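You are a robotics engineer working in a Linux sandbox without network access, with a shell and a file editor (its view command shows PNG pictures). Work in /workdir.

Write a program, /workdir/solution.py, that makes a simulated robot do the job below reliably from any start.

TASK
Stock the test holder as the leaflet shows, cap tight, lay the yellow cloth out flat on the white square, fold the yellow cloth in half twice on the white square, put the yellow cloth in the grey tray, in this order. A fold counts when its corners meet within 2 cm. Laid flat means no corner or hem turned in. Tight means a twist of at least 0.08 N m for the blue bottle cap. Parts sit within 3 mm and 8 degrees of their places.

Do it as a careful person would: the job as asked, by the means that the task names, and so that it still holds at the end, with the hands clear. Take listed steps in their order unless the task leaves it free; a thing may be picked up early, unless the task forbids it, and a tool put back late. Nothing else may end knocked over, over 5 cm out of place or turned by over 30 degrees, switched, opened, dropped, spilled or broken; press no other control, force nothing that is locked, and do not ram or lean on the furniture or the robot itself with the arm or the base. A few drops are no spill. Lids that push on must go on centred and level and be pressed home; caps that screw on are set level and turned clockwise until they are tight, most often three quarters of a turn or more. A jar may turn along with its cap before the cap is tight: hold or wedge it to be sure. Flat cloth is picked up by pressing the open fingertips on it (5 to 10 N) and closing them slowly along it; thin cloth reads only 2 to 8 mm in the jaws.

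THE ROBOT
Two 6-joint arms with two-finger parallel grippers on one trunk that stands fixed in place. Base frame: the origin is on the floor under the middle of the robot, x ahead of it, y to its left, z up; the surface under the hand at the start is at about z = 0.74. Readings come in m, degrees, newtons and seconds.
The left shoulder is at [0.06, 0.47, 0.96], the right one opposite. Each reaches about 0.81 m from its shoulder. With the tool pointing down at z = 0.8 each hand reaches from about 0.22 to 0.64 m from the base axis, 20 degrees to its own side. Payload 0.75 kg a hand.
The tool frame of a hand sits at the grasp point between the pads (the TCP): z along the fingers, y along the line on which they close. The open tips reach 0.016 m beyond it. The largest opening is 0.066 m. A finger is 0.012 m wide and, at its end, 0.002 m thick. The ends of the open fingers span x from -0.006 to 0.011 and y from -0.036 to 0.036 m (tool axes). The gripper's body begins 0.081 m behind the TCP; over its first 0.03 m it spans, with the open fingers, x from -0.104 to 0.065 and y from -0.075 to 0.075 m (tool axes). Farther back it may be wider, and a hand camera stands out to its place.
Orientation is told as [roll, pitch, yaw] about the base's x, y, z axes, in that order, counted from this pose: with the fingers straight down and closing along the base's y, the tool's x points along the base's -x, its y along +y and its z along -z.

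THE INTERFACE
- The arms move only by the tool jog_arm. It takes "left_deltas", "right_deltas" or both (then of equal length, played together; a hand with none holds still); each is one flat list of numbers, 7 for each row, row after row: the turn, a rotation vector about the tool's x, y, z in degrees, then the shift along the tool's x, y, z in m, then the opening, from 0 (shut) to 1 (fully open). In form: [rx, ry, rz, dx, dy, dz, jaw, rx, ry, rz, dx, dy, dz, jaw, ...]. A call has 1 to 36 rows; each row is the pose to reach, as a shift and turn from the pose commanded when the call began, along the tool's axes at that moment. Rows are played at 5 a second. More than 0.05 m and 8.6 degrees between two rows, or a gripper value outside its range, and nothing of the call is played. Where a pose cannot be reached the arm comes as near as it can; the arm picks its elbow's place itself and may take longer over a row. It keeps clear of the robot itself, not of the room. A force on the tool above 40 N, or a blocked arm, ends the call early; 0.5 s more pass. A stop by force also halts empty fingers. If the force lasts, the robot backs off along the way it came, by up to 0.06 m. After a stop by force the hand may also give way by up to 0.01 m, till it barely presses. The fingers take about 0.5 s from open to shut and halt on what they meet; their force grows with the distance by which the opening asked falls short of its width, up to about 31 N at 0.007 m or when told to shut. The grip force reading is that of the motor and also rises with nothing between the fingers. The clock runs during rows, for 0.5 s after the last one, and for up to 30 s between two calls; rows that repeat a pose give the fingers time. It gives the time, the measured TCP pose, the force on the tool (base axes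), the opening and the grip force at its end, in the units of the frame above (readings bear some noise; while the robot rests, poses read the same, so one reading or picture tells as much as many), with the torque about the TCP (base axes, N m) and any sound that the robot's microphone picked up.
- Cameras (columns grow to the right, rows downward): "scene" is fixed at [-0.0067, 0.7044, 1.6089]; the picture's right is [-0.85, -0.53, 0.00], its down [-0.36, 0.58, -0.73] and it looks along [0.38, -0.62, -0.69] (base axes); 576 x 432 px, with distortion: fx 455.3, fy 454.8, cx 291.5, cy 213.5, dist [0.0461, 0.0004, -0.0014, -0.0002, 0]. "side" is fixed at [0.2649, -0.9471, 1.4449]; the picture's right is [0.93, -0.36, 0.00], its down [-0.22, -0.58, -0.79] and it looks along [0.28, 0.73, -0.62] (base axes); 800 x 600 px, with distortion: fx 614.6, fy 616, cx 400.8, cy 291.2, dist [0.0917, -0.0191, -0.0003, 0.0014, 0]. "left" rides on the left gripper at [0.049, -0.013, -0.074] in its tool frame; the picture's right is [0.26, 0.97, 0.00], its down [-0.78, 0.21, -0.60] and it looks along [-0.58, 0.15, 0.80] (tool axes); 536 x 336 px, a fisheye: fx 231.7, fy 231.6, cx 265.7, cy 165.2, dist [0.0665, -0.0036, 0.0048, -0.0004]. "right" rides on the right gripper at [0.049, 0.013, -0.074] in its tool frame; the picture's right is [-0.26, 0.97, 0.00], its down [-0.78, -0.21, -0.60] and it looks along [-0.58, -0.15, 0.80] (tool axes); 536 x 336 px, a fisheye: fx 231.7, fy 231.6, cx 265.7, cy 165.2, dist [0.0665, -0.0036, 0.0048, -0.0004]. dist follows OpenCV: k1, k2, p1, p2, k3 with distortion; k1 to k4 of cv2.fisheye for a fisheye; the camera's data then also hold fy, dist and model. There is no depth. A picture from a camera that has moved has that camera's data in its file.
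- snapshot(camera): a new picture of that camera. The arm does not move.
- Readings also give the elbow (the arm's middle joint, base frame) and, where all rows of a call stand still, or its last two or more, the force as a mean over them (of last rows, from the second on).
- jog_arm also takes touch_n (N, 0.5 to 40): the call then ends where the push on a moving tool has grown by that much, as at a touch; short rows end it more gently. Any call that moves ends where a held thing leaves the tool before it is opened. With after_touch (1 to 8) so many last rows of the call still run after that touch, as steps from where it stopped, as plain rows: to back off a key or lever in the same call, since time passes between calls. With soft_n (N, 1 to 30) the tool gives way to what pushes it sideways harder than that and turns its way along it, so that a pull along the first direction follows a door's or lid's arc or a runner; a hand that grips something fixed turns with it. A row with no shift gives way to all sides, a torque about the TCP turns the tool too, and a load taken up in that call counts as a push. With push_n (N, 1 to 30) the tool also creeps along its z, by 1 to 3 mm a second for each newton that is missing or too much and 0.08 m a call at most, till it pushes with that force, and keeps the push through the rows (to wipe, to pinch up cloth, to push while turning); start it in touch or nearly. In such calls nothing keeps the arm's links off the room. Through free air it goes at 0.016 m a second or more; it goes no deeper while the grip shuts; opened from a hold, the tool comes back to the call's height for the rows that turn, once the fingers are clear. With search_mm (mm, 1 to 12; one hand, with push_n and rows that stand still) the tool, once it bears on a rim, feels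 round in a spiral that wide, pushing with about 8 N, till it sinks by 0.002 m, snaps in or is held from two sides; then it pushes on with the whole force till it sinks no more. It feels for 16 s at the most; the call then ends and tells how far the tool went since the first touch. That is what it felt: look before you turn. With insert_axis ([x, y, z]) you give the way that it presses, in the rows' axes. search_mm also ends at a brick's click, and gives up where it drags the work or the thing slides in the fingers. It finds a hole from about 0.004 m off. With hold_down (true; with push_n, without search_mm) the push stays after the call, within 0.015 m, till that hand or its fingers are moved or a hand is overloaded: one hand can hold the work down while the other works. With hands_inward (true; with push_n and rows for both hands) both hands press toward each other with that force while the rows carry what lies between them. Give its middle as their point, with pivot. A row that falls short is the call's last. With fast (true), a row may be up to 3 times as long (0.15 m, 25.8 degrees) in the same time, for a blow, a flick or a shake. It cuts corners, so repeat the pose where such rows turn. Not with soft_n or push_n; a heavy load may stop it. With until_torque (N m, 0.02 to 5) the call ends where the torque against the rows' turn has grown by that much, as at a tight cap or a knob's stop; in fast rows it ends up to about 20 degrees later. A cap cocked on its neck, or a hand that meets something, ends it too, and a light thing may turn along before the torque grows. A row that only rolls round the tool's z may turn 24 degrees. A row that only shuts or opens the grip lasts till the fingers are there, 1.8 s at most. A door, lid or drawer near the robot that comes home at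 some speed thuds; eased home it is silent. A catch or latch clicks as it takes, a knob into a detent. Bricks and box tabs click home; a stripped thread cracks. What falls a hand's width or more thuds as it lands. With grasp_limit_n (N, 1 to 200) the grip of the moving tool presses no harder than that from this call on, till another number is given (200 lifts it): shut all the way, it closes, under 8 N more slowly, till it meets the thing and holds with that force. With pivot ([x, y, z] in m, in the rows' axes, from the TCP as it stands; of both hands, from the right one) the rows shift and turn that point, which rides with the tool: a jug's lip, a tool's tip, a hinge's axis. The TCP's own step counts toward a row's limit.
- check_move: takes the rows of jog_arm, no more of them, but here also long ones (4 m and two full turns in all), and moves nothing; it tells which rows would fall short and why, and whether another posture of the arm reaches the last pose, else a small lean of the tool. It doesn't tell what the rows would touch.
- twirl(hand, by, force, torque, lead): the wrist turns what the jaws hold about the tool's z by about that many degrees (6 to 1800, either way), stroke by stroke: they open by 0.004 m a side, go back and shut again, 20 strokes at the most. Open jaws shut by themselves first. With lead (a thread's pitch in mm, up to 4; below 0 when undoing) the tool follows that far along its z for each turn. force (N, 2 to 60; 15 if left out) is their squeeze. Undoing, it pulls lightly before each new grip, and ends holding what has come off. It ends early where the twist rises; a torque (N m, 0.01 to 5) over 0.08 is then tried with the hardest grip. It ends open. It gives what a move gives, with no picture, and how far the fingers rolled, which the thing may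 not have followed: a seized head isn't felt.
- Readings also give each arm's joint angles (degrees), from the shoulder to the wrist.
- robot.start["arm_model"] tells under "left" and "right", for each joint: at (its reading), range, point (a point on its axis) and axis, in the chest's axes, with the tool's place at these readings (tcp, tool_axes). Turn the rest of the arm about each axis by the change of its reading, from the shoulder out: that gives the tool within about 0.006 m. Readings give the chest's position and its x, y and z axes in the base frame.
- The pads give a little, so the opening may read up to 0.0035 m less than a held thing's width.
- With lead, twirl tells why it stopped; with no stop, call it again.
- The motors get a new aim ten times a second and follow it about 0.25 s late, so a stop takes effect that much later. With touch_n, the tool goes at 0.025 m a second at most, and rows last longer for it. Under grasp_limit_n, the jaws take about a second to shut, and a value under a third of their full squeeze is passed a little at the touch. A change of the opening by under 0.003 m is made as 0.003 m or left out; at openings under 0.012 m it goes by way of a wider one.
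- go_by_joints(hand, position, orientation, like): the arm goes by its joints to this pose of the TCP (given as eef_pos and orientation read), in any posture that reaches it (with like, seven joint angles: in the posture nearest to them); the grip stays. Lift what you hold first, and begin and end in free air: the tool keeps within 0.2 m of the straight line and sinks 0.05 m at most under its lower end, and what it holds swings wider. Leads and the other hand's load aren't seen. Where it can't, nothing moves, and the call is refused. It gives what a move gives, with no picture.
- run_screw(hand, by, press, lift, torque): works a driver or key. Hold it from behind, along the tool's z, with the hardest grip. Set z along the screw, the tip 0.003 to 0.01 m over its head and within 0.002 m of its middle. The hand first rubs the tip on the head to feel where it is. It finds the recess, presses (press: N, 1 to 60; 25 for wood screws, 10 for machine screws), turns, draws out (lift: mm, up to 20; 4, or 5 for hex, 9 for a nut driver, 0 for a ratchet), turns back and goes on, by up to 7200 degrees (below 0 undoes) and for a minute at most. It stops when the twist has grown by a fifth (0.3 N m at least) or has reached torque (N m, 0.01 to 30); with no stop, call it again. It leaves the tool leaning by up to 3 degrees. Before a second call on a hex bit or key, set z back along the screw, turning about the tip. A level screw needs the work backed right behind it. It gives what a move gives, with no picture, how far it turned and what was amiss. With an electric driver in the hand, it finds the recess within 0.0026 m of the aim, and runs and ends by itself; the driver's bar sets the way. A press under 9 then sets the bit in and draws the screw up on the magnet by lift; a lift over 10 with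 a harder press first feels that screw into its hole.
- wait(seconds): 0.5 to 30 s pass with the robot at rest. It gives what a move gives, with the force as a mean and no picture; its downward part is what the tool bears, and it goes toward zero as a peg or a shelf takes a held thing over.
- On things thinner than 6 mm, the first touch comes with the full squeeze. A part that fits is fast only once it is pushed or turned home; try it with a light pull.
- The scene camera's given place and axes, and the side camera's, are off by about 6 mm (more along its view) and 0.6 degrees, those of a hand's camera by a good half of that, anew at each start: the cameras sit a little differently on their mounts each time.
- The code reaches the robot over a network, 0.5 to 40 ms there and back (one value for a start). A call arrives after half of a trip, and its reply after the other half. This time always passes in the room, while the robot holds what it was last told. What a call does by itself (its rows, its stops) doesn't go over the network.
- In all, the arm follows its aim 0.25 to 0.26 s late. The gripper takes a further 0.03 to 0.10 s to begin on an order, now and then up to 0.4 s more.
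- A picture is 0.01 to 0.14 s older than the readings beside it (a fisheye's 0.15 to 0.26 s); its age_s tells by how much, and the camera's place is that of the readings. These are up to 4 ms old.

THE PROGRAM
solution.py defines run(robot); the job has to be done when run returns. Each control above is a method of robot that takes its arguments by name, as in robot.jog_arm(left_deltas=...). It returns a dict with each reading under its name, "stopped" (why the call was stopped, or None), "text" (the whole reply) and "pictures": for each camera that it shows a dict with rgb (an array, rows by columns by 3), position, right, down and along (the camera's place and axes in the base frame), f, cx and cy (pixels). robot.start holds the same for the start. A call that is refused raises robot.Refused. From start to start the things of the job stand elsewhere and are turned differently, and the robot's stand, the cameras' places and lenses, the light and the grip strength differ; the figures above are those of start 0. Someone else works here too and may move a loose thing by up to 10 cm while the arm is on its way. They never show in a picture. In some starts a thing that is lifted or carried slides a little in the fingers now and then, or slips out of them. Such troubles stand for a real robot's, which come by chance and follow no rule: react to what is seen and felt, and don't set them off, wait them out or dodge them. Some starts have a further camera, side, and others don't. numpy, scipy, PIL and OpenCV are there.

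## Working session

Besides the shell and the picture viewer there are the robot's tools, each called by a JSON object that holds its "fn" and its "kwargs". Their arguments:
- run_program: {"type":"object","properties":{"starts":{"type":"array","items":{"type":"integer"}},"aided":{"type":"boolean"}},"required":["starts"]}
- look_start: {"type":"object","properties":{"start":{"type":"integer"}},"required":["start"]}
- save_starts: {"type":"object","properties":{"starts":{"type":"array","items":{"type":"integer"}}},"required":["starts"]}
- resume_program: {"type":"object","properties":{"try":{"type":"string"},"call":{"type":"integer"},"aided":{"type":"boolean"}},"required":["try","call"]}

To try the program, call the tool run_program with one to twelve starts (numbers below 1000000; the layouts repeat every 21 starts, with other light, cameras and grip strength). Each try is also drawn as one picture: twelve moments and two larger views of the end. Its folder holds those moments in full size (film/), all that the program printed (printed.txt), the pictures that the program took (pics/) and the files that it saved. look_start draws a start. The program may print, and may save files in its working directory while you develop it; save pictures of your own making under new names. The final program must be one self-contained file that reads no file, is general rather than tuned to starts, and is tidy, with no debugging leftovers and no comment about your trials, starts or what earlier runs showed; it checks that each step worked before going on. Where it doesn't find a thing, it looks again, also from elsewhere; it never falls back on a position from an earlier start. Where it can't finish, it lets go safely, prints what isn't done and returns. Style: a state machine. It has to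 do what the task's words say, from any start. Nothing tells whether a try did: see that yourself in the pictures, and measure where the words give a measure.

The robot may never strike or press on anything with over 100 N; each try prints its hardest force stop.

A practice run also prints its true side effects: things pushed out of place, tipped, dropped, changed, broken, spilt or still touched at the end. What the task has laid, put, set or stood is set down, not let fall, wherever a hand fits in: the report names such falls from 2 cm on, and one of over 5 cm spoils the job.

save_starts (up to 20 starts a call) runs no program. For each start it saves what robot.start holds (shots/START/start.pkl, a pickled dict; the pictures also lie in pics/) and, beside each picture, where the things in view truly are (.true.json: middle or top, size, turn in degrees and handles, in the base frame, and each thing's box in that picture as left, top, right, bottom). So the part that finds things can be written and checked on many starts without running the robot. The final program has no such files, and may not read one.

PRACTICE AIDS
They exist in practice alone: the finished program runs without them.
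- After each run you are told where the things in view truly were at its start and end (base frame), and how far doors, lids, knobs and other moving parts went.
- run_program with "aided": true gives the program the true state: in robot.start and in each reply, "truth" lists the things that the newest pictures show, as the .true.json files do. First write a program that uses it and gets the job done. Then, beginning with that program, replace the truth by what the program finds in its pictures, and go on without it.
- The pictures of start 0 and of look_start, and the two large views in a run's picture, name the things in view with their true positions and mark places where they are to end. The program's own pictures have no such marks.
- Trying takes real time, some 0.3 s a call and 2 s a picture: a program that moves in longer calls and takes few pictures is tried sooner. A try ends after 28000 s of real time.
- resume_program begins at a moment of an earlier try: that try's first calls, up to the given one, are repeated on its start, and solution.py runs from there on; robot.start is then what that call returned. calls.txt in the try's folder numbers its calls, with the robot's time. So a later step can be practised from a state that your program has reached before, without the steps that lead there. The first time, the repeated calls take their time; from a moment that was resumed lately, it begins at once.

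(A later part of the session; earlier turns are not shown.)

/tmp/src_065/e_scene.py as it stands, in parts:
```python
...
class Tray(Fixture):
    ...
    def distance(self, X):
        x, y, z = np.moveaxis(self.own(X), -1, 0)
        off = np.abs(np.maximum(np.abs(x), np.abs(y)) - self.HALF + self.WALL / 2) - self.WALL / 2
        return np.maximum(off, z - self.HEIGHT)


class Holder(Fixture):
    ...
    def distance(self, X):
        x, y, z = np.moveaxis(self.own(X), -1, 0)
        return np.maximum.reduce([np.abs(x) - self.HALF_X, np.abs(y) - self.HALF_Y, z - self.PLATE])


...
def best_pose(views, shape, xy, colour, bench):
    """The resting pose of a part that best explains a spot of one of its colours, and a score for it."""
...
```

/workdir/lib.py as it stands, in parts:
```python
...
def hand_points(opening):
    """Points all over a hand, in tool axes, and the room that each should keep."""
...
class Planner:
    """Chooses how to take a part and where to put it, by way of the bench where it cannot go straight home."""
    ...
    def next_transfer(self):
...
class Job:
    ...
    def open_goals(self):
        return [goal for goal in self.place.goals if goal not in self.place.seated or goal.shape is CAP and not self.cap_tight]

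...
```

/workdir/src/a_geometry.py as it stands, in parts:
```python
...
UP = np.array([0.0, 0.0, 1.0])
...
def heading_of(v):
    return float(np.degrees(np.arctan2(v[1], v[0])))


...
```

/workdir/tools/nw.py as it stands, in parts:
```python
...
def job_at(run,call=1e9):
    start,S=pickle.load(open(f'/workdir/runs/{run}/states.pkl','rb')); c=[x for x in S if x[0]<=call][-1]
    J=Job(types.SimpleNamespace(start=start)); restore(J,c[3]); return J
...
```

```bash
cd /workdir; cat src/d_shapes.py; cat tools/clog.py
```

```text
# ---------------------------------------------------------------- colours and shapes

def likeness(colour, rgb):
    """How much balanced colours look like a named one, from 0 to 1."""
    red, green, blue = np.moveaxis(np.log(rgb + 8), -1, 0)
    r, b, light = red - green, blue - green, green - np.log(136.0)
    neutral = lambda: ramp(r, -0.42, -0.25) * ramp(r, 0.4, 0.25) * ramp(b, -0.42, -0.28) * ramp(b, 0.35, 0.2)
    return {
        "bench": lambda: ramp(r, -0.22, -0.36) * ramp(b, 0.0, -0.12) * ramp(b, -0.62, -0.48) * ramp(light, -1.2, -0.9),
        "green": lambda: ramp(r, -0.5, -0.75) * ramp(b, -0.2, -0.4),
        "yellow": lambda: ramp(r, -0.45, -0.25) * ramp(r, 0.5, 0.35) * ramp(b - r, -0.1, -0.3),
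        "cloth": lambda: ramp(r, -0.3, -0.1) * ramp(r, 0.65, 0.5) * ramp(b - r, -0.15, -0.35),
        "orange": lambda: ramp(r, 0.2, 0.4),
        "blue": lambda: ramp(b, 0.1, 0.3) * ramp(r, -0.1, -0.3),
        "white": lambda: neutral() * ramp(light, -0.9, -0.5),
        "black": lambda: ramp(r, -0.4, -0.25) * ramp(b, 0.35, 0.2) * ramp(light, -0.6, -0.9),
        "glass": lambda: ramp(b, -0.2, -0.08) * ramp(b, 0.35, 0.2) * ramp(light, -0.7, -0.4),
    }[colour]()


class Shape:
    """A turned shape. Each node of its outline, from the foot's middle round to the top's middle,
    is a height and a radius in mm and the colour from there to the next node."""

    def __init__(self, name, nodes):
        self.name = name
        self.heights, self.radii = 0.001 * np.array([node[:2] for node in nodes], float).T
        self.colours = [node[2] for node in nodes[:-1]]
        self.length, self.radius = self.heights.max(), self.radii.max()
        bends = np.abs(np.diff(np.arctan2(np.diff(self.heights), np.diff(self.radii))))
        self.rings = [k + 1 for k, bend in enumerate(bends) if bend > 0.6 or self.colours[k] != self.colours[k + 1]]

    def radius_at(self, height):
        return np.interp(height, np.maximum.accumulate(self.heights[1:-1]), self.radii[1:-1])

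    def stretches(self):
        nodes = np.stack([self.heights, self.radii], 1)
        return zip(nodes, nodes[1:], self.colours)

    def skin(self):
        """Points on the surface, their normals and their colours."""
        points, normals, colours = [], [], []
        for (h0, r0), (h1, r1), colour in self.stretches():
            span = np.hypot(h1 - h0, r1 - r0)
            count = int(np.ceil(span / 0.012)) if colour and span > 0.004 else 0
            for s in (np.arange(count) + 0.5) / max(count, 1):
                points.append(circle(8) * (r0 + (r1 - r0) * s) + UP * (h0 + (h1 - h0) * s))
                normals.append((circle(8) * (h1 - h0) - UP * (r1 - r0)) / span)
                colours += [colour] * 8
        return np.vstack(points), np.vstack(normals), np.array(colours)


class Body:
    """A turned shape somewhere in the room."""

    def __init__(self, shape, foot, axis=UP):
        self.shape, self.foot, self.axis = shape, np.array(foot, float), unit(axis)

    def at(self, height):
        return self.foot + self.axis * height

    @property
    def middle(self):
        return self.at(self.shape.length / 2)

    @property
    def skin(self):
        return self.shape.skin()[0] @ frame_around(self.axis).T + self.foot

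    def moved(self, p, R):
        return Body(self.shape, p + R @ self.foot, R @ self.axis)

    def swung(self, pivot, R):
        return self.moved(pivot - R @ pivot, R)

    def seen_from(self, p, R):
        return self.moved(-R.T @ p, R.T)

    def distance(self, X):
        """Roughly how far points lie outside the body; below 0 inside."""
        height = (X - self.foot) @ self.axis
        out = norm(X - self.foot - height[..., None] * self.axis) - self.shape.radius_at(height)
        beyond = np.maximum(-height, height - self.shape.length)
        return np.minimum(np.maximum(out, beyond), 0) + np.hypot(np.maximum(out, 0), np.maximum(beyond, 0))

    def edges(self, eye):
        """Points on the lines that the body shows from there, and the lines' directions."""
        shape, frame = self.shape, frame_around(self.axis)
        x, y, level = (eye - self.foot) @ frame
        points, tangents = [], []
        for h, r in zip(shape.heights[shape.rings], shape.radii[shape.rings]):
            ring = circle(int(8 + r * 1500))
            points.append(ring * r + UP * h)
            tangents.append(np.cross(UP, ring))
        for (h0, r0), (h1, r1), _ in shape.stretches():
            cosine = (r0 + (r1 - r0) / (h1 - h0) * (level - h0)) / np.hypot(x, y) if h1 - h0 > 0.003 else 1
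            count = int((h1 - h0) / 0.002)
            for angle in np.arccos(cosine) * np.array([-1, 1]) if abs(cosine) < 0.95 else []:
                out = toward(np.degrees(np.arctan2(y, x) + angle))
                line = out * (r1 - r0) + UP * (h1 - h0)
                points.append(out * r0 + UP * h0 + np.outer((np.arange(count) + 0.5) / count, line))
                tangents.append(np.tile(unit(line), (count, 1)))
        return self.foot + np.vstack(points) @ frame.T, np.vstack(tangents) @ frame.T


def unhidden(eye, points, bodies):
    """Which points none of some bodies hides."""
    seen = np.ones(len(points), bool)
    steps = np.r_[0.001:0.01:0.002, 0.01:0.12:0.004]
    along = points[:, None] + unit(eye - points)[:, None] * steps[:, None]
    for body in bodies:
        if norm(body.middle - points).min() < 0.15:
            seen &= body.distance(along).min(1) > -0.0003
    return seen


def in_sight(view, points, bodies):
    return view.sees(points) & unhidden(view.t, points, bodies)


def find_lines(view, points, tangents, reach, width=None):
    """Look across lines of a model for edges in the picture, or for bright stripes of a given width.
    Gives where they were found, the direction across, and how clear each is."""
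    uv = view.pixels(points)
    along = unit(view.pixels(points + 1e-4 * tangents) - uv)
    across = np.stack([-along[:, 1], along[:, 0]], 1)
    offsets = np.linspace(-reach, reach, 2 * int(np.ceil(reach / 0.5)) + 1)
    spots = uv[:, None] + across[:, None] * offsets[:, None]

    def colour(shift):
        return sum(view.colours(spots + (across * np.reshape(shift, (-1, 1)) + along * k)[:, None]) for k in (-1, 0, 1)) / 3

    if width is None:
        half = max(0.9, reach / 5)
        strength = norm(colour(half) - colour(-half))
    else:
        shifted = view.pixels(points + width * np.cross(UP, tangents))
        half = np.maximum(0.8 * np.abs(np.sum((shifted - uv) * across, 1)), 1.3)
        first, second, middle = (colour(k * half)[..., 0] for k in (-1, 1, 0))
        third = (colour(0.3 * half)[..., 0] + colour(-0.3 * half)[..., 0] + middle) / 3
        strength = 2 * np.sqrt(np.maximum(third - first, 0) * np.maximum(third - second, 0))
    peak = (strength[:, 1:-1] >= strength[:, :-2]) & (strength[:, 1:-1] > strength[:, 2:])
    best = 1 + np.argmax(peak * strength[:, 1:-1] * np.exp(-(offsets[1:-1] / reach) ** 2), 1)
    before, top, after = (strength[np.arange(len(uv)), best + k] for k in (-1, 0, 1))
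    offset = offsets[best] + (offsets[1] - offsets[0]) * np.clip((after - before) / (2 * (2 * top - before - after) + 1e-6), -0.5, 0.5)
    return uv + across * offset[:, None], across, peak.any(1) * ramp(top, 5, 30)


def fit_motion(views, lines, centre, freedoms, reaches=(0.006, 0.003, 0.0015, 0.001)):
    """The small motion about a centre that lays a model's lines on those in the pictures.
    `lines(view, p, R)` gives groups of points, tangents and stripe width for the model so moved, and each row
    of `freedoms` is a likely turn and shift. Gives the motion and the share of the lines that were met."""
    freedoms, amounts = np.array(freedoms, float), np.zeros(len(freedoms))
    p, R, met = np.zeros(3), np.eye(3), 0.0
    for reach in reaches:
        rows = [np.zeros((0, len(freedoms) + 3))]
        for view in views:
            scale = view.lens.focal[0] / norm(centre - view.t)
            for points, tangents, width in lines(view, p, R):
                if len(points):
                    found, across, clear = find_lines(view, points, tangents, max(reach * scale, 1.6), width)
                    uv = view.pixels(points)
                    moves = np.cross(freedoms[:, None, :3], points - centre) + freedoms[:, None, 3:]
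                    slopes = np.sum((view.pixels(points + 0.01 * moves) - uv) * across, -1).T / 0.01
                    miss = np.sum((found - uv) * across, 1) + slopes @ amounts
                    rows.append(np.column_stack([slopes, miss, clear, np.full(len(uv), max(reach * scale / 3, 0.6))]))
        rows = np.vstack(rows)
        slopes, (miss, clear, spread) = rows[:, :-3], rows[:, -3:].T
        for _ in range(5):
            weight = clear / (1 + ((miss - slopes @ amounts) / spread) ** 2) / (2 * spread) ** 2
            amounts = np.linalg.solve(slopes.T * weight @ slopes + np.eye(len(freedoms)), slopes.T * weight @ miss)
        R = rotation(amounts @ freedoms[:, :3])
        p = centre + amounts @ freedoms[:, 3:] - R @ centre
        met = np.sum((clear > 0.1) & (np.abs(miss - slopes @ amounts) < 1.0)) / (len(miss) + 10)
    return p, R, met


def shifts(*vectors):
    return [np.r_[0.0, 0.0, 0.0, vector] for vector in vectors]


def turns(*vectors):
    return [np.r_[np.radians(vector), 0.0, 0.0, 0.0] for vector in vectors]


def fit_body(views, body, centre, freedoms, others=(), **options):
    """A body moved to where its edges lie in the pictures, and how well they agree."""
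    def lines(view, p, R):
        moved = body.moved(p, R)
        points, tangents = moved.edges(view.t)
        seen = in_sight(view, points, [moved, *others])
        return [(points[seen], tangents[seen], None)]

    p, R, met = fit_motion(views, lines, centre, freedoms, **options)
    return body.moved(p, R), met


BOTTLE = Shape("bottle", [(0, 0, "white"), (0, 17, "white"), (22.5, 17, "blue"), (44.5, 17, "white"), (50.5, 17, "white"),
                          (59.5, 8.5, "white"), (70, 8.3, "white"), (70, 0)])
CAP = Shape("cap", [(0, 0, None), (0, 9.5, "blue"), (0, 12.4, "blue"), (14.7, 12.4, "blue"), (14.7, 0)])
LOUPE = Shape("loupe", [(0, 0, None), (0, 13.8, "black"), (14, 13.8, "black"), (23, 11, "black"), (29.4, 11.2, None),
                        (29.4, 8.8, "glass"), (29.4, 0)])
BRUSH = Shape("brush", [(0, 0, "orange"), (0, 4.8, "orange"), (70, 4.8, "white"), (82, 4, "black"), (96, 4.8, "black"), (96, 0)])
CELL = Shape("cell", [(0, 0, None), (0, 7, "green"), (35, 7, "yellow"), (49, 7, "yellow"), (49, 0)])
import sys,re
for run in sys.argv[1:]:
    print('===',run); L=open(f'/workdir/runs/{run}/out.txt').read().split('\n')
    k=[i for i,l in enumerate(L) if 'CLOTH' in l]
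    if not k: continue
    out=''
    for l in L[k[0]:]:
        l=re.sub(r'\s+',' ',l.replace(', ',',')).strip()
        if 'CLOTH' in l: out+='\n'+(lambda x:x if eval(x.split()[2])<0.56 and x.split()[1]!='None' or 'released' in out[-500:] else ' '.join(x.split()[:4]))(re.sub(r' tray \d+','',re.sub(r'^(\d+) [\d.]+ CLOTH',r'\1',l)))
        elif l.startswith('true'):
            m=re.match(r'true open ([\d.]+) top (\d+) d3 (\S+) dxy (\S+) z (\S+)',l)
            if m: out+=f' |T {m[1]} top{m[2]}'+(f' d{m[3]}' if float(m[1])<0.56 and eval(m[3])[0]<60 else '')
        elif re.match(r'(Lay|Tow|Fold|Flip|Stow|Slide|Lift)',l): out+=' > '+l.split()[0]+' '+l.split()[1]+(' near' if 'way [-1' in l else ' far' if re.search(r'way \[ ?1',l) else '')
        elif l.startswith('took'): out+=' t'+','.join(str(round(float(x)*1e3,1)) for x in re.findall(r"',([\d.]+)\)",l))
        elif l.startswith('stretch'): out+=' s'+l.split()[2]
        elif l.startswith(('lead stopped','down','tray','FAULT')): out+=' '+l[:4]+'!' if l.startswith(('lead','FAULT')) else ''
        elif l.startswith('shut'): out+=' shut'+l.split()[-2]
        elif l.startswith('VAR'): out+=' '+l
        elif l.startswith(('sits','slid','spots','tips','Keyboard')) or ' tip [' in l: pass
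        elif l.startswith(('pressed','stroked','short')): out+=' '+l[:2]+str([round(float(x)) for x in l[l.index('[')+1:l.index(']')].split()]).replace(' ','')
        elif l.startswith(('released','stroke ','nudged','rise','carried','left')): out+='\n     '+re.sub(r' \d+ top',' top',l).replace('corners ','')
        elif l and '['+l[:70]+']' not in out[-200:]: out+=' ['+l[:70]+']'
    print(out.strip())
```

```bash
cd /workdir; for r in 117 120 125; do echo == $r; grep -v "sits\|twist\|home\|gripped" runs/067_start$r/out.txt | cut -c1-220 | grep -n "" | sed -n '1,400p' | grep -B6 -A8 -m1 "does not go into"; done
```

```text
== 117
62:      hold 0.95 [ 0.264  0.035 -0.538] 0.1
63:      enter [10.835  2.956 16.299] [-7.7 -6.1 21.4]
64:      searched [13.     5.322 -1.711] [-1.43 -2.07  9.82]
65:      hold 0.88 [ 0.087  0.06  -0.309] 0.4
66:      enter [10.291  3.76  16.744] [-8.3 -6.2 22. ]
67:      searched [12.71   4.818 -1.195] [-2.44 -3.15  9.76]
68:seat: the cell does not go into its socket
69:FAULT 681 []
70:      hold 0.96 [ 0.106 -0.119 -0.02 ] 0.9
71:791 1080.8 SURVEY bench 0.7388 sq [432, 290] aim [412, 268] tray [341, -215] seated 5 cell[573,9,762] cell[350,-50,763]
72:791 1080.8 cell right [573, 9, 762] direct lean [45, 45] askew 0
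73:      pick 0.67 [0.784] [ 0.394 -0.88  -0.022]
74:      hold 0.89 [ 0.192 -0.14  -1.774] 0.5
75:      enter [ 9.922  1.978 14.993] [-5.1 -4.  19.2]
76:      searched [16.154 -8.062  6.893] [-1.63 -2.54 10.04]
== 120
33:      hold 0.91 [ 0.168 -0.125 -0.26 ] 0.2
34:      enter [11.947  3.098 16.219] [-7.1 -5.3 21.7]
35:      searched [ 11.975 -15.286   8.21 ] [-2.58 -2.23 10.08]
36:      hold 0.9 [-0.013  0.015 -0.006] 0.2
37:      enter [12.044  4.174 18.132] [-6.7 -4.7 21.1]
38:      searched [10.823  7.246  6.152] [-1.32 -2.36 10.41]
39:seat: the cell does not go into its socket
40:FAULT 267 []
41:      hold 0.98 [-0.182 -0.063  0.238] 0.1
42:337 477.1 SURVEY bench 0.7406 sq [432, 290] aim [412, 268] tray [367, -236] seated 5 cell[645,-60,764] cell[487,52,764]
43:337 477.1 cell right [645, -60, 764] direct lean [45, 45] askew 0
44:      pick 0.41 [0.823] [-0.016 -0.526  0.006]
45:      hold 0.77 [ 1.14  -0.971 -0.852] 0.5
46:      enter [10.455  1.893 15.917] [-7.9 -6.4 21.1]
47:      searched [9.131 2.884 7.733] [-1.65 -2.5  10.83]
== 125
48:      hold 0.89 [ 0.09   0.015 -0.168] 0.2
49:      enter [12.018 -2.231 16.878] [-9.4 -2.4 23.8]
50:      searched [17.546 -3.958 -2.166] [-2.8  -1.13  9.26]
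51:      hold 0.84 [ 0.11  -0.06   0.462] 0.8
52:      enter [13.274 -3.681 17.901] [-9.6 -2.9 23.8]
53:      searched [11.546 -5.329 -2.163] [-2.06 -1.01  9.22]
54:seat: the cell does not go into its socket
55:FAULT 629 []
56:      hold 0.86 [-1.546  0.624  0.853] 1.4
57:698 915.2 SURVEY bench 0.7395 sq [437, 94] aim [437, 88] tray [354, -414] seated 5 cell[583,-107,745]90 cell[519,-185,745]90
58:698 915.2 cell right [519, -185, 745] direct lean [45, 45] askew 0
59:      pick 0.72 [0.767] [ 1.628 -0.54   0.056]
60:      hold 0.84 [-0.823  0.613 -0.724] 0.5
61:      enter [ 9.745 -3.128 13.07 ] [-7.3 -1.5 21.2]
62:      searched [ 15.055 -11.37    6.976] [-3.53 -1.58 10.18]
```

```bash
cd /workdir; sed -n 1,140p src/e_scene.py
```

```text
# ---------------------------------------------------------------- finding things on the bench

class Grid:
    """A patch of the bench, seen from above, in square cells."""

    def __init__(self, low, high, cell):
        self.low, self.cell = np.array(low[:2], float), cell
        self.xy = np.stack(np.meshgrid(*(np.arange(low[k], high[k], cell) for k in (0, 1))), -1)
        self.shape = self.xy.shape[:2]

    def read(self, values, X):
        return sample(values.astype(np.float32), (np.asarray(X)[..., :2] - self.low) / self.cell)

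    def look(self, view, z):
        """Which cells, raised to a height, a view sees, and their colours."""
        X = at_height(self.xy, z).astype(np.float32)
        uv = view.pixels(X)
        seen = view.sees(X, uv)
        return seen, view.colours(uv[seen])

    def vote(self, views, z, *colours):
        """For each colour, the share of the views that show it at each cell; near views count more."""
        total, weights = np.zeros((len(colours),) + self.shape, np.float32), np.zeros(self.shape, np.float32)
        for view in views:
            seen, rgb = self.look(view, z)
            weight = np.minimum(0.3 / norm(at_height(self.xy[seen], z) - view.t), 1.0) ** 3
            weights[seen] += weight
            for layer, colour in zip(total, colours):
                layer[seen] += weight * likeness(colour, rgb)
        return total / (weights + 0.15)

    def peaks(self, values, least, apart, most):
        tops = (values >= least) & (values == ndimage.maximum_filter(values, int(apart / self.cell) * 2 + 1))
        cells = np.argwhere(tops)[np.argsort(-values[tops])[:most]]
        return [tuple(cell) for cell in cells]

    def match(self, values, pattern, reach, yaws, most):
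        """Places and yaws, best first, at which a pattern (a function of its own x and y) suits a map."""
        steps = np.arange(-int(reach / self.cell), int(reach / self.cell) + 1) * self.cell
        around = at_height(np.stack(np.meshgrid(steps, steps), -1), 0.0)
        scores = []
        for yaw in yaws:
            own = around @ about("z", yaw)
            kernel = pattern(np.abs(own[..., 0]), np.abs(own[..., 1])).astype(np.float32)
            kernel /= np.where(kernel > 0, (kernel > 0).sum(), (kernel < 0).sum())
            scores.append(cv2.filter2D(values, -1, kernel, borderType=cv2.BORDER_CONSTANT))
        return [(self.xy[cell], yaws[np.argmax([score[cell] for score in scores])])
                for cell in self.peaks(np.max(scores, 0), 0.25, 0.02, most)]


BENCH_GRID = Grid([0.24, -0.78], [0.80, 0.52], 0.003)


def nearest_views(views, point, count=7):
    return sorted((view for view in views if view.sees(point)), key=lambda view: norm(view.t - point))[:count]


class Fixture:
    """A flat thing on the bench: its origin at the bench's height, and its axes."""

    def __init__(self, origin, axes):
        self.origin, self.axes = np.array(origin, float), axes

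    def moved(self, p, R):
        return type(self)(p + R @ self.origin, R @ self.axes)

    def place(self, own):
        return self.origin + np.asarray(own) @ self.axes.T

    def own(self, X):
        return (X - self.origin) @ self.axes

    def border(self, half_x, half_y, z):
        """Points along the sides of a rectangle round the origin, and the sides' directions."""
        corners = np.array([[-half_x, -half_y, z], [half_x, -half_y, z], [half_x, half_y, z], [-half_x, half_y, z]])
        sides, share = np.roll(corners, -1, 0) - corners, np.linspace(0.08, 0.92, 16)
        points = corners[:, None] + sides[:, None] * share[:, None]
        return self.place(points.reshape(-1, 3)), np.repeat(unit(sides), len(share), 0) @ self.axes.T

    def fit(self, views, freedoms, others=(), **options):
        p, R, met = fit_motion(views, lambda view, p, R: self.moved(p, R).lines(view, others), self.origin, freedoms, **options)
        return self.moved(p, R), met

    @classmethod
    def find(cls, views, whiteness, z, grid=BENCH_GRID):
        """The best fitting one in some views, or None."""
        freedoms = shifts(*np.diag([0.01, 0.01, 0.005])) + turns(UP * 5)
        found = [cls(at_height(xy, z), about("z", yaw + flip)).fit(nearest_views(views, at_height(xy, z)), freedoms,
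                                                                    reaches=(0.01, 0.007, 0.004, 0.002, 0.001))
                 for xy, yaw in grid.match(whiteness, cls.pattern, cls.REACH, cls.YAWS, 3) for flip in cls.FLIPS]
        best, met = max(found, key=lambda pair: pair[1], default=(None, 0.0))
        return best if met > 0.4 else None


class Square(Fixture):
    """The white square of tape."""

    HALF, TAPE = 0.15, 0.01
    REACH, YAWS, FLIPS = 0.24, range(-45, 45, 5), [0]

    @classmethod
    def pattern(cls, x, y):
        off = np.abs(np.maximum(x, y) - cls.HALF)
        return (off < 0.005) * 1.0 - ((off > 0.015) & (off < 0.025))

    def lines(self, view, others):
        points, tangents = self.border(self.HALF, self.HALF, 0.0)
        seen = view.sees(points)
        return [(points[seen], tangents[seen], self.TAPE)]


class Tray(Fixture):
    """The grey tray."""

    HALF, WALL, HEIGHT, FLOOR = 0.0875, 0.004, 0.022, 0.003
    REACH, YAWS, FLIPS = 0.15, range(-45, 45, 5), [0]

    @classmethod
    def pattern(cls, x, y):
        out = np.maximum(x, y) - cls.HALF
        return (out < 0) * 1.0 - ((out > 0.003) & (out < 0.015))

    def lines(self, view, others):
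        points, tangents = self.border(self.HALF - self.WALL / 2, self.HALF - self.WALL / 2, self.HEIGHT)
        seen = view.sees(points)
        return [(points[seen], tangents[seen], self.WALL)]

    def distance(self, X):
        x, y, z = np.moveaxis(self.own(X), -1, 0)
        off = np.abs(np.maximum(np.abs(x), np.abs(y)) - self.HALF + self.WALL / 2) - self.WALL / 2
        return np.maximum(off, z - self.HEIGHT)


class Holder(Fixture):
    """The test holder: a plate with a socket for each part (x, y, the rim's middle radius and height, in mm)."""

    HALF_X, HALF_Y, PLATE, WALL, CAP_HEIGHT = 0.038, 0.08, 0.006, 0.003, 0.0615
    REACH, YAWS, FLIPS = 0.11, range(-90, 90, 6), [0, 180]
```

```bash
cd /workdir; sed -n 140,317p src/e_scene.py; cat > /tmp/a1.py <<'EOF'
import sys; sys.path.insert(0,'/workdir/tools')
from nw import *
run='067_start120'
J=job_at(run,337); W=J.place
print('holder',W.holder.origin,heading_of(W.holder.axes[:,0]))
for g in W.goals: print(g.shape.name,(g.foot*1e3).round(),g in W.seated)
goal=J.open_goals()[0]
for part in W.loose:
    P=Planner(W,part,goal); T=P.next_transfer()
    p,R=T.place
    print(part.middle,T.arm.hand,'place',p,R[:,2].round(2),'y',R[:,1].round(2))
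    for rise in (0,.005,.01,.015,.02,.025,.03,.035,.04,.05,.06):
        pts,m=hand_points(0.022); X=pts@R.T+p+UP*rise
        print(rise,[(b.shape.name,round((b.distance(X)-m).min()*1e3,1)) for b in W.seated])
    for a in P.ANGLES[:9]:
        print(a,[round(P.best_pose(T.arm,b,a)[0],2) for b in (part,goal)])
EOF
python3 /tmp/a1.py
```

```text
    REACH, YAWS, FLIPS = 0.11, range(-90, 90, 6), [0, 180]
    SOCKETS = [(BOTTLE, 6.7, 52.0, 19.5, 28), (LOUPE, 12.4, 3.8, 16.5, 18), (BRUSH, -23.8, 4.2, 7.5, 34),
               (CELL, -16.0, -29.9, 9.5, 26), (CELL, 15.9, -46.2, 9.5, 26), (CELL, -16.1, -63.9, 9.5, 26)]
    TUBES = [Shape("socket", [(0, 0, None), (0, r + 1.5, None), (h, r + 1.5, None), (h, 0)]) for *_, r, h in SOCKETS]

    @classmethod
    def pattern(cls, x, y):
        out = np.maximum(x - cls.HALF_X, y - cls.HALF_Y)
        return (out < 0) * 1.0 - ((out > 0.004) & (out < 0.016))

    @property
    def tubes(self):
        return [Body(tube, self.place([x / 1000, y / 1000, 0.0])) for tube, (_, x, y, _, _) in zip(self.TUBES, self.SOCKETS)]

    def stock(self):
        """The parts as they sit when the holder is stocked, in the leaflet's order."""
        bottle, *others = [Body(socket[0], tube.at(self.PLATE)) for socket, tube in zip(self.SOCKETS, self.tubes)]
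        return [bottle, Body(CAP, bottle.at(self.CAP_HEIGHT)), *others]

    def tube_at(self, point):
        return min(self.tubes, key=lambda tube: norm((tube.foot - point)[:2]))

    def lines(self, view, others):
        tubes, groups = self.tubes, []
        for tube in tubes:
            ring = circle(int(12 + 2000 * tube.shape.radius))
            points = tube.at(tube.shape.length) + ring * (tube.shape.radius - self.WALL / 2)
            seen = in_sight(view, points, [other for other in tubes if other is not tube] + list(others))
            groups.append((points[seen], np.cross(UP, ring[seen])))
        return [(np.vstack([g[0] for g in groups]), np.vstack([g[1] for g in groups]), self.WALL)]

    def distance(self, X):
        x, y, z = np.moveaxis(self.own(X), -1, 0)
        return np.maximum.reduce([np.abs(x) - self.HALF_X, np.abs(y) - self.HALF_Y, z - self.PLATE])


def resting(shape, xy, z, axis):
    """A part that stands or lies on a surface, with its middle over a point."""
    lift = shape.length / 2 if abs(axis[2]) > 0.5 else shape.radius
    return Body(shape, at_height(xy, z + lift) - np.asarray(axis) * shape.length / 2, axis)


def colour_fit(views, bodies, floor=None, hiders=()):
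    """For several poses of one shape: how well the pictures show its colours there and, given the height
    of the bench, bare bench round it."""
    points, normals, colours = bodies[0].shape.skin()
    frames, feet = np.array([frame_around(body.axis) for body in bodies]), np.array([body.foot for body in bodies])
    points, normals = points @ frames.swapaxes(1, 2) + feet[:, None], normals @ frames.swapaxes(1, 2)
    if floor is not None:
        ends = np.array([[body.at(0.0), body.at(body.shape.length)] for body in bodies])
        ring = circle(12)
        end = ends[np.arange(len(ends))[:, None], np.argmax(ring @ ends.swapaxes(1, 2), 2)]
        points = np.hstack([points, at_height(end + ring * (bodies[0].shape.radius + 0.007), floor)])
        normals = np.hstack([normals, np.broadcast_to(ring * 0.9 + UP * 0.1, (len(bodies), 12, 3))])
        colours = np.r_[colours, ["bench"] * 12]
    names = sorted(set(colours))
    agree, weights = np.zeros((2, len(names), len(bodies)))
    for view in views:
        uv = view.pixels(points)
        seen = in_sight(view, points.reshape(-1, 3), hiders).reshape(uv.shape[:2]) if hiders else view.sees(points, uv)
        weight = seen * ramp(np.sum(normals * unit(view.t - points), -1), 0.15, 0.8)
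        rgb = view.colours(uv)
        for k, name in enumerate(names):
            mine = colours == name
            agree[k] += np.sum(weight[:, mine] * likeness(name, rgb[:, mine]), 1)
            weights[k] += np.sum(weight[:, mine], 1)
    shares = (agree + 0.3) / (weights + 0.5)
    return np.exp(np.log(0.05 + 0.95 * shares).mean(0))


def settle(views, body, others=(), wide=0.004):
    """A resting part fitted to the pictures, and how well its edges agree."""
    freedoms = shifts(*np.diag([wide, wide, 0.0015 if len(views) > 2 else 0.0002])) + turns(UP * 6)
    return fit_body(views, body, body.middle, freedoms, others)


def best_pose(views, shape, xy, colour, bench):
    """The resting pose of a part that best explains a spot of one of its colours, and a score for it."""
    points, _, colours = shape.skin()
    marks = points[colours == colour, 2] - shape.length / 2
    nudges = 0.004 * np.array(list(itertools.product((-1, 0, 1), (-1, 0, 1), [0])))
    results = [(0.0, None)]
    for axes in ([UP], [-UP], circle(24)):
        poses = [resting(shape, at_height(xy, 0.0) - axis * mark + nudge, bench, axis) for axis in axes
                 for mark in np.linspace(marks.min(), marks.max(), 3) for nudge in (nudges[4:5] if len(axes) > 1 else nudges)]
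        scores = colour_fit(views, poses, bench)
        if scores.max() > 0.3:
            best = poses[np.argmax(scores)]
            if len(axes) > 1:
                poses = [resting(shape, best.middle + best.axis * slide + nudge * 0.6, bench, about("z", turn) @ best.axis)
                         for slide in np.linspace(-0.25, 0.25, 9) * shape.length for turn in (-6, 0, 6) for nudge in nudges[::2]]
                best = poses[np.argmax(colour_fit(views, poses, bench))]
            clearest = sorted(views, key=lambda view: -colour_fit([view], [best], bench)[0])[:4]
            body, met = settle(clearest, best)
            results.append((met * colour_fit(clearest, [body], bench)[0], body))
    return max(results, key=lambda pair: pair[0])


def any_pose(views, shape, spot, colour, others):
    """The pose, however tilted, in which a part best explains a spot of one of its colours, and a score for it."""
    points, _, colours = shape.skin()
    marks = points[colours == colour, 2]
    axes = [toward(heading) * np.sin(np.radians(tilt)) + UP * np.cos(np.radians(tilt))
            for tilt in range(0, 181, 18) for heading in np.linspace(0, 360, 2 + int(22 * np.sin(np.radians(tilt))))[1:]]
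    poses = [Body(shape, spot - axis * mark, axis) for axis in axes for mark in np.linspace(marks.min(), marks.max(), 4)]
    random, starts, results = np.random.default_rng(0), [], []
    for k in np.argsort(-colour_fit(views, poses)):
        if len(starts) < 5 and all(angle_between(poses[k].axis, start.axis) > 40 for start in starts):
            starts.append(poses[k])
    for body in starts:
        for size in (1.0, 0.7, 0.4):
            changes = zip(random.normal(0, 0.004 * size, (80, 3)), unit(body.axis + random.normal(0, 0.007 * size / shape.length, (80, 3))))
            poses = [body] + [Body(shape, body.middle + shift - axis * shape.length / 2, axis) for shift, axis in changes]
            body = poses[np.argmax(colour_fit(views, poses))]
        for _ in range(2):
            freedoms = shifts(*np.eye(3) * 0.003) + turns(*frame_around(body.axis).T[:2] * 0.3 / shape.length)
            body, met = fit_body(views, body, body.middle, freedoms, others)
        results.append((met * colour_fit(views, [body], hiders=others)[0], body))
    return max(results, key=lambda pair: pair[0])


def large_patches(mask, area, grid=BENCH_GRID):
    patches = ndimage.label(mask)[0]
    return mask & (np.bincount(patches.ravel()) * grid.cell ** 2 > area)[patches]


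def colour_spots(views, shape, colour, z, free, grid=BENCH_GRID):
    """Where a colour shows at some height in a patch of about a part's size: how clearly, and the place."""
    share, size = grid.vote(views, z, colour)[0], shape.radius / grid.cell
    blob = cv2.GaussianBlur(share, None, 0.5 * size) - 1.4 * cv2.GaussianBlur(share, None, 3 * size)
    spots = [(blob[cell], at_height(grid.xy[cell], z)) for cell in grid.peaks(blob * free, 0.1, 0.015, 8)]
    return [(strength, spot) for strength, spot in spots if len(nearest_views(views, spot)) >= 2]


def distinct(found, wanted, least):
    """The best of some scored parts, as many of each shape as are wanted, no two in one place."""
    parts = []
    for score, body in sorted(found, key=lambda pair: -pair[0]):
        if score > least and sum(part.shape is body.shape for part in parts) < wanted.count(body.shape):
            if all(part.distance(body.middle) > 0.002 for part in parts):
                parts.append(body)
    return parts


def find_resting(views, bench, free, shape):
    """Scored poses in which a part may stand, either way up, or lie on the bench."""
    colour, heights = {BOTTLE: ("blue", (0.033, 0.02)), CAP: ("blue", (0.012,)), LOUPE: ("black", (0.012,)),
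                       BRUSH: ("orange", (0.006,)), CELL: ("yellow", (0.045, 0.008))}[shape]
    return [best_pose(nearest_views(views, spot, 6), shape, spot, colour, bench)
            for height in heights for _, spot in colour_spots(views, shape, colour, bench + height, free)]


def find_strayed(views, bench, free, shape, parts, tubes):
    """Scored poses in which a part may have come to rest on or against something, away from the known parts."""
    colour = {BOTTLE: "blue", CAP: "blue", LOUPE: "black", BRUSH: "orange", CELL: "green"}[shape]
    spots = [spot for height in np.arange(0.006, 0.06, 0.008) for spot in colour_spots(views, shape, colour, bench + height, free)]
    chosen = []
    for _, spot in sorted(spots, key=lambda pair: -pair[0]):
        if all(norm(spot - other) > 0.03 for other in chosen) and all(part.distance(spot) > 0.005 for part in parts):
            chosen.append(spot)
    found = [any_pose(nearest_views(views, spot, 6), shape, spot, colour, parts + tubes) for spot in chosen[:4]]
    return [(0.85 * score, body) for score, body in found if all(part.distance(body.middle) > 0.002 for part in parts)]


def skyline(views, bench, grid=BENCH_GRID):
    """How high things may stand in each cell: no view sees bare bench through them."""
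    heights, solid = np.zeros(grid.shape), np.ones(grid.shape, bool)
    for height in np.r_[0.004:0.06:0.008, 0.06:0.16:0.016]:
        X = at_height(grid.xy[solid], bench + height)
        through, seen = np.zeros((2, len(X)))
        for view in views:
            uv = view.pixels(X)
            sees = view.sees(X, uv)
            seen += sees
            through += sees * likeness("bench", view.colours(uv))
        solid[solid] = (through < 0.9) & (seen >= 2)
        heights[solid] = height + 0.004
    return heights
holder [ 0.52 -0.24  0.74] 0.4327962594374181
bottle [ 528. -193.  747.] True
cap [ 528. -193.  809.] True
loupe [ 534. -241.  747.] True
brush [ 497. -241.  747.] True
cell [ 505. -275.  747.] True
cell [ 537. -291.  747.] False
cell [ 506. -309.  747.] False
[ 0.64 -0.06  0.76] right place [ 0.53 -0.29  0.79] [ 0.61 -0.35 -0.71] y [-0.5  -0.87  0.  ]
0 [('bottle', np.float64(11.5)), ('cap', np.float64(5.5)), ('loupe', np.float64(15.4)), ('brush', np.float64(3.6)), ('cell', np.float64(5.4))]
0.005 [('bottle', np.float64(14.3)), ('cap', np.float64(7.4)), ('loupe', np.float64(19.3)), ('brush', np.float64(3.4)), ('cell', np.float64(5.6))]
0.01 [('bottle', np.float64(17.8)), ('cap', np.float64(10.4)), ('loupe', np.float64(23.6)), ('brush', np.float64(3.1)), ('cell', np.float64(8.5))]
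0.015 [('bottle', np.float64(21.7)), ('cap', np.float64(14.2)), ('loupe', np.float64(28.2)), ('brush', np.float64(4.3)), ('cell', np.float64(12.2))]
0.02 [('bottle', np.float64(25.9)), ('cap', np.float64(18.4)), ('loupe', np.float64(32.9)), ('brush', np.float64(4.3)), ('cell', np.float64(15.4))]
0.025 [('bottle', np.float64(30.2)), ('cap', np.float64(22.9)), ('loupe', np.float64(37.1)), ('brush', np.float64(4.2)), ('cell', np.float64(19.4))]
0.03 [('bottle', np.float64(34.8)), ('cap', np.float64(27.5)), ('loupe', np.float64(41.4)), ('brush', np.float64(4.5)), ('cell', np.float64(23.8))]
0.035 [('bottle', np.float64(39.4)), ('cap', np.float64(32.1)), ('loupe', np.float64(45.9)), ('brush', np.float64(4.2)), ('cell', np.float64(28.4))]
0.04 [('bottle', np.float64(43.9)), ('cap', np.float64(36.9)), ('loupe', np.float64(50.5)), ('brush', np.float64(4.9)), ('cell', np.float64(32.8))]
0.05 [('bottle', np.float64(49.7)), ('cap', np.float64(42.6)), ('loupe', np.float64(59.7)), ('brush', np.float64(9.6)), ('cell', np.float64(41.5))]
0.06 [('bottle', np.float64(56.7)), ('cap', np.float64(49.4)), ('loupe', np.float64(68.5)), ('brush', np.float64(17.8)), ('cell', np.float64(50.6))]
0 [inf, np.float64(0.0)]
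15 [inf, np.float64(0.0)]
-15 [inf, np.float64(0.03)]
30 [inf, np.float64(0.03)]
-30 [inf, np.float64(0.16)]
45 [np.float64(0.26), np.float64(1.67)]
-45 [np.float64(0.24), np.float64(2.13)]
55 [np.float64(2.1), inf]
-55 [np.float64(0.38), inf]
[0.49 0.05 0.76] right place [ 0.54 -0.3   0.79] [-0.38  0.32 -0.87] y [0.64 0.77 0.  ]
0 [('bottle', np.float64(67.8)), ('cap', np.float64(72.9)), ('loupe', np.float64(27.9)), ('brush', np.float64(51.3)), ('cell', np.float64(21.2))]
0.005 [('bottle', np.float64(67.8)), ('cap', np.float64(72.5)), ('loupe', np.float64(29.2)), ('brush', np.float64(51.3)), ('cell', np.float64(21.2))]
0.01 [('bottle', np.float64(67.8)), ('cap', np.float64(72.5)), ('loupe', np.float64(31.2)), ('brush', np.float64(51.3)), ('cell', np.float64(21.2))]
0.015 [('bottle', np.float64(67.8)), ('cap', np.float64(72.5)), ('loupe', np.float64(33.9)), ('brush', np.float64(51.3)), ('cell', np.float64(21.2))]
0.02 [('bottle', np.float64(71.3)), ('cap', np.float64(72.5)), ('loupe', np.float64(37.0)), ('brush', np.float64(51.3)), ('cell', np.float64(21.8))]
0.025 [('bottle', np.float64(76.0)), ('cap', np.float64(72.5)), ('loupe', np.float64(40.5)), ('brush', np.float64(51.3)), ('cell', np.float64(23.5))]
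0.03 [('bottle', np.float64(76.4)), ('cap', np.float64(72.4)), ('loupe', np.float64(44.3)), ('brush', np.float64(51.3)), ('cell', np.float64(26.0))]
0.035 [('bottle', np.float64(76.5)), ('cap', np.float64(72.4)), ('loupe', np.float64(48.4)), ('brush', np.float64(51.3)), ('cell', np.float64(29.2))]
0.04 [('bottle', np.float64(76.6)), ('cap', np.float64(72.4)), ('loupe', np.float64(52.4)), ('brush', np.float64(51.6)), ('cell', np.float64(32.9))]
0.05 [('bottle', np.float64(77.8)), ('cap', np.float64(72.8)), ('loupe', np.float64(60.6)), ('brush', np.float64(52.0)), ('cell', np.float64(41.0))]
0.06 [('bottle', np.float64(80.2)), ('cap', np.float64(74.6)), ('loupe', np.float64(69.2)), ('brush', np.float64(51.4)), ('cell', np.float64(49.7))]
0 [inf, np.float64(0.0)]
15 [inf, np.float64(0.0)]
-15 [inf, np.float64(0.03)]
30 [np.float64(0.21), np.float64(0.03)]
-30 [np.float64(0.0), np.float64(0.16)]
45 [np.float64(0.21), np.float64(1.67)]
-45 [np.float64(0.16), np.float64(2.13)]
55 [np.float64(2.02), inf]
-55 [np.float64(0.27), inf]
```

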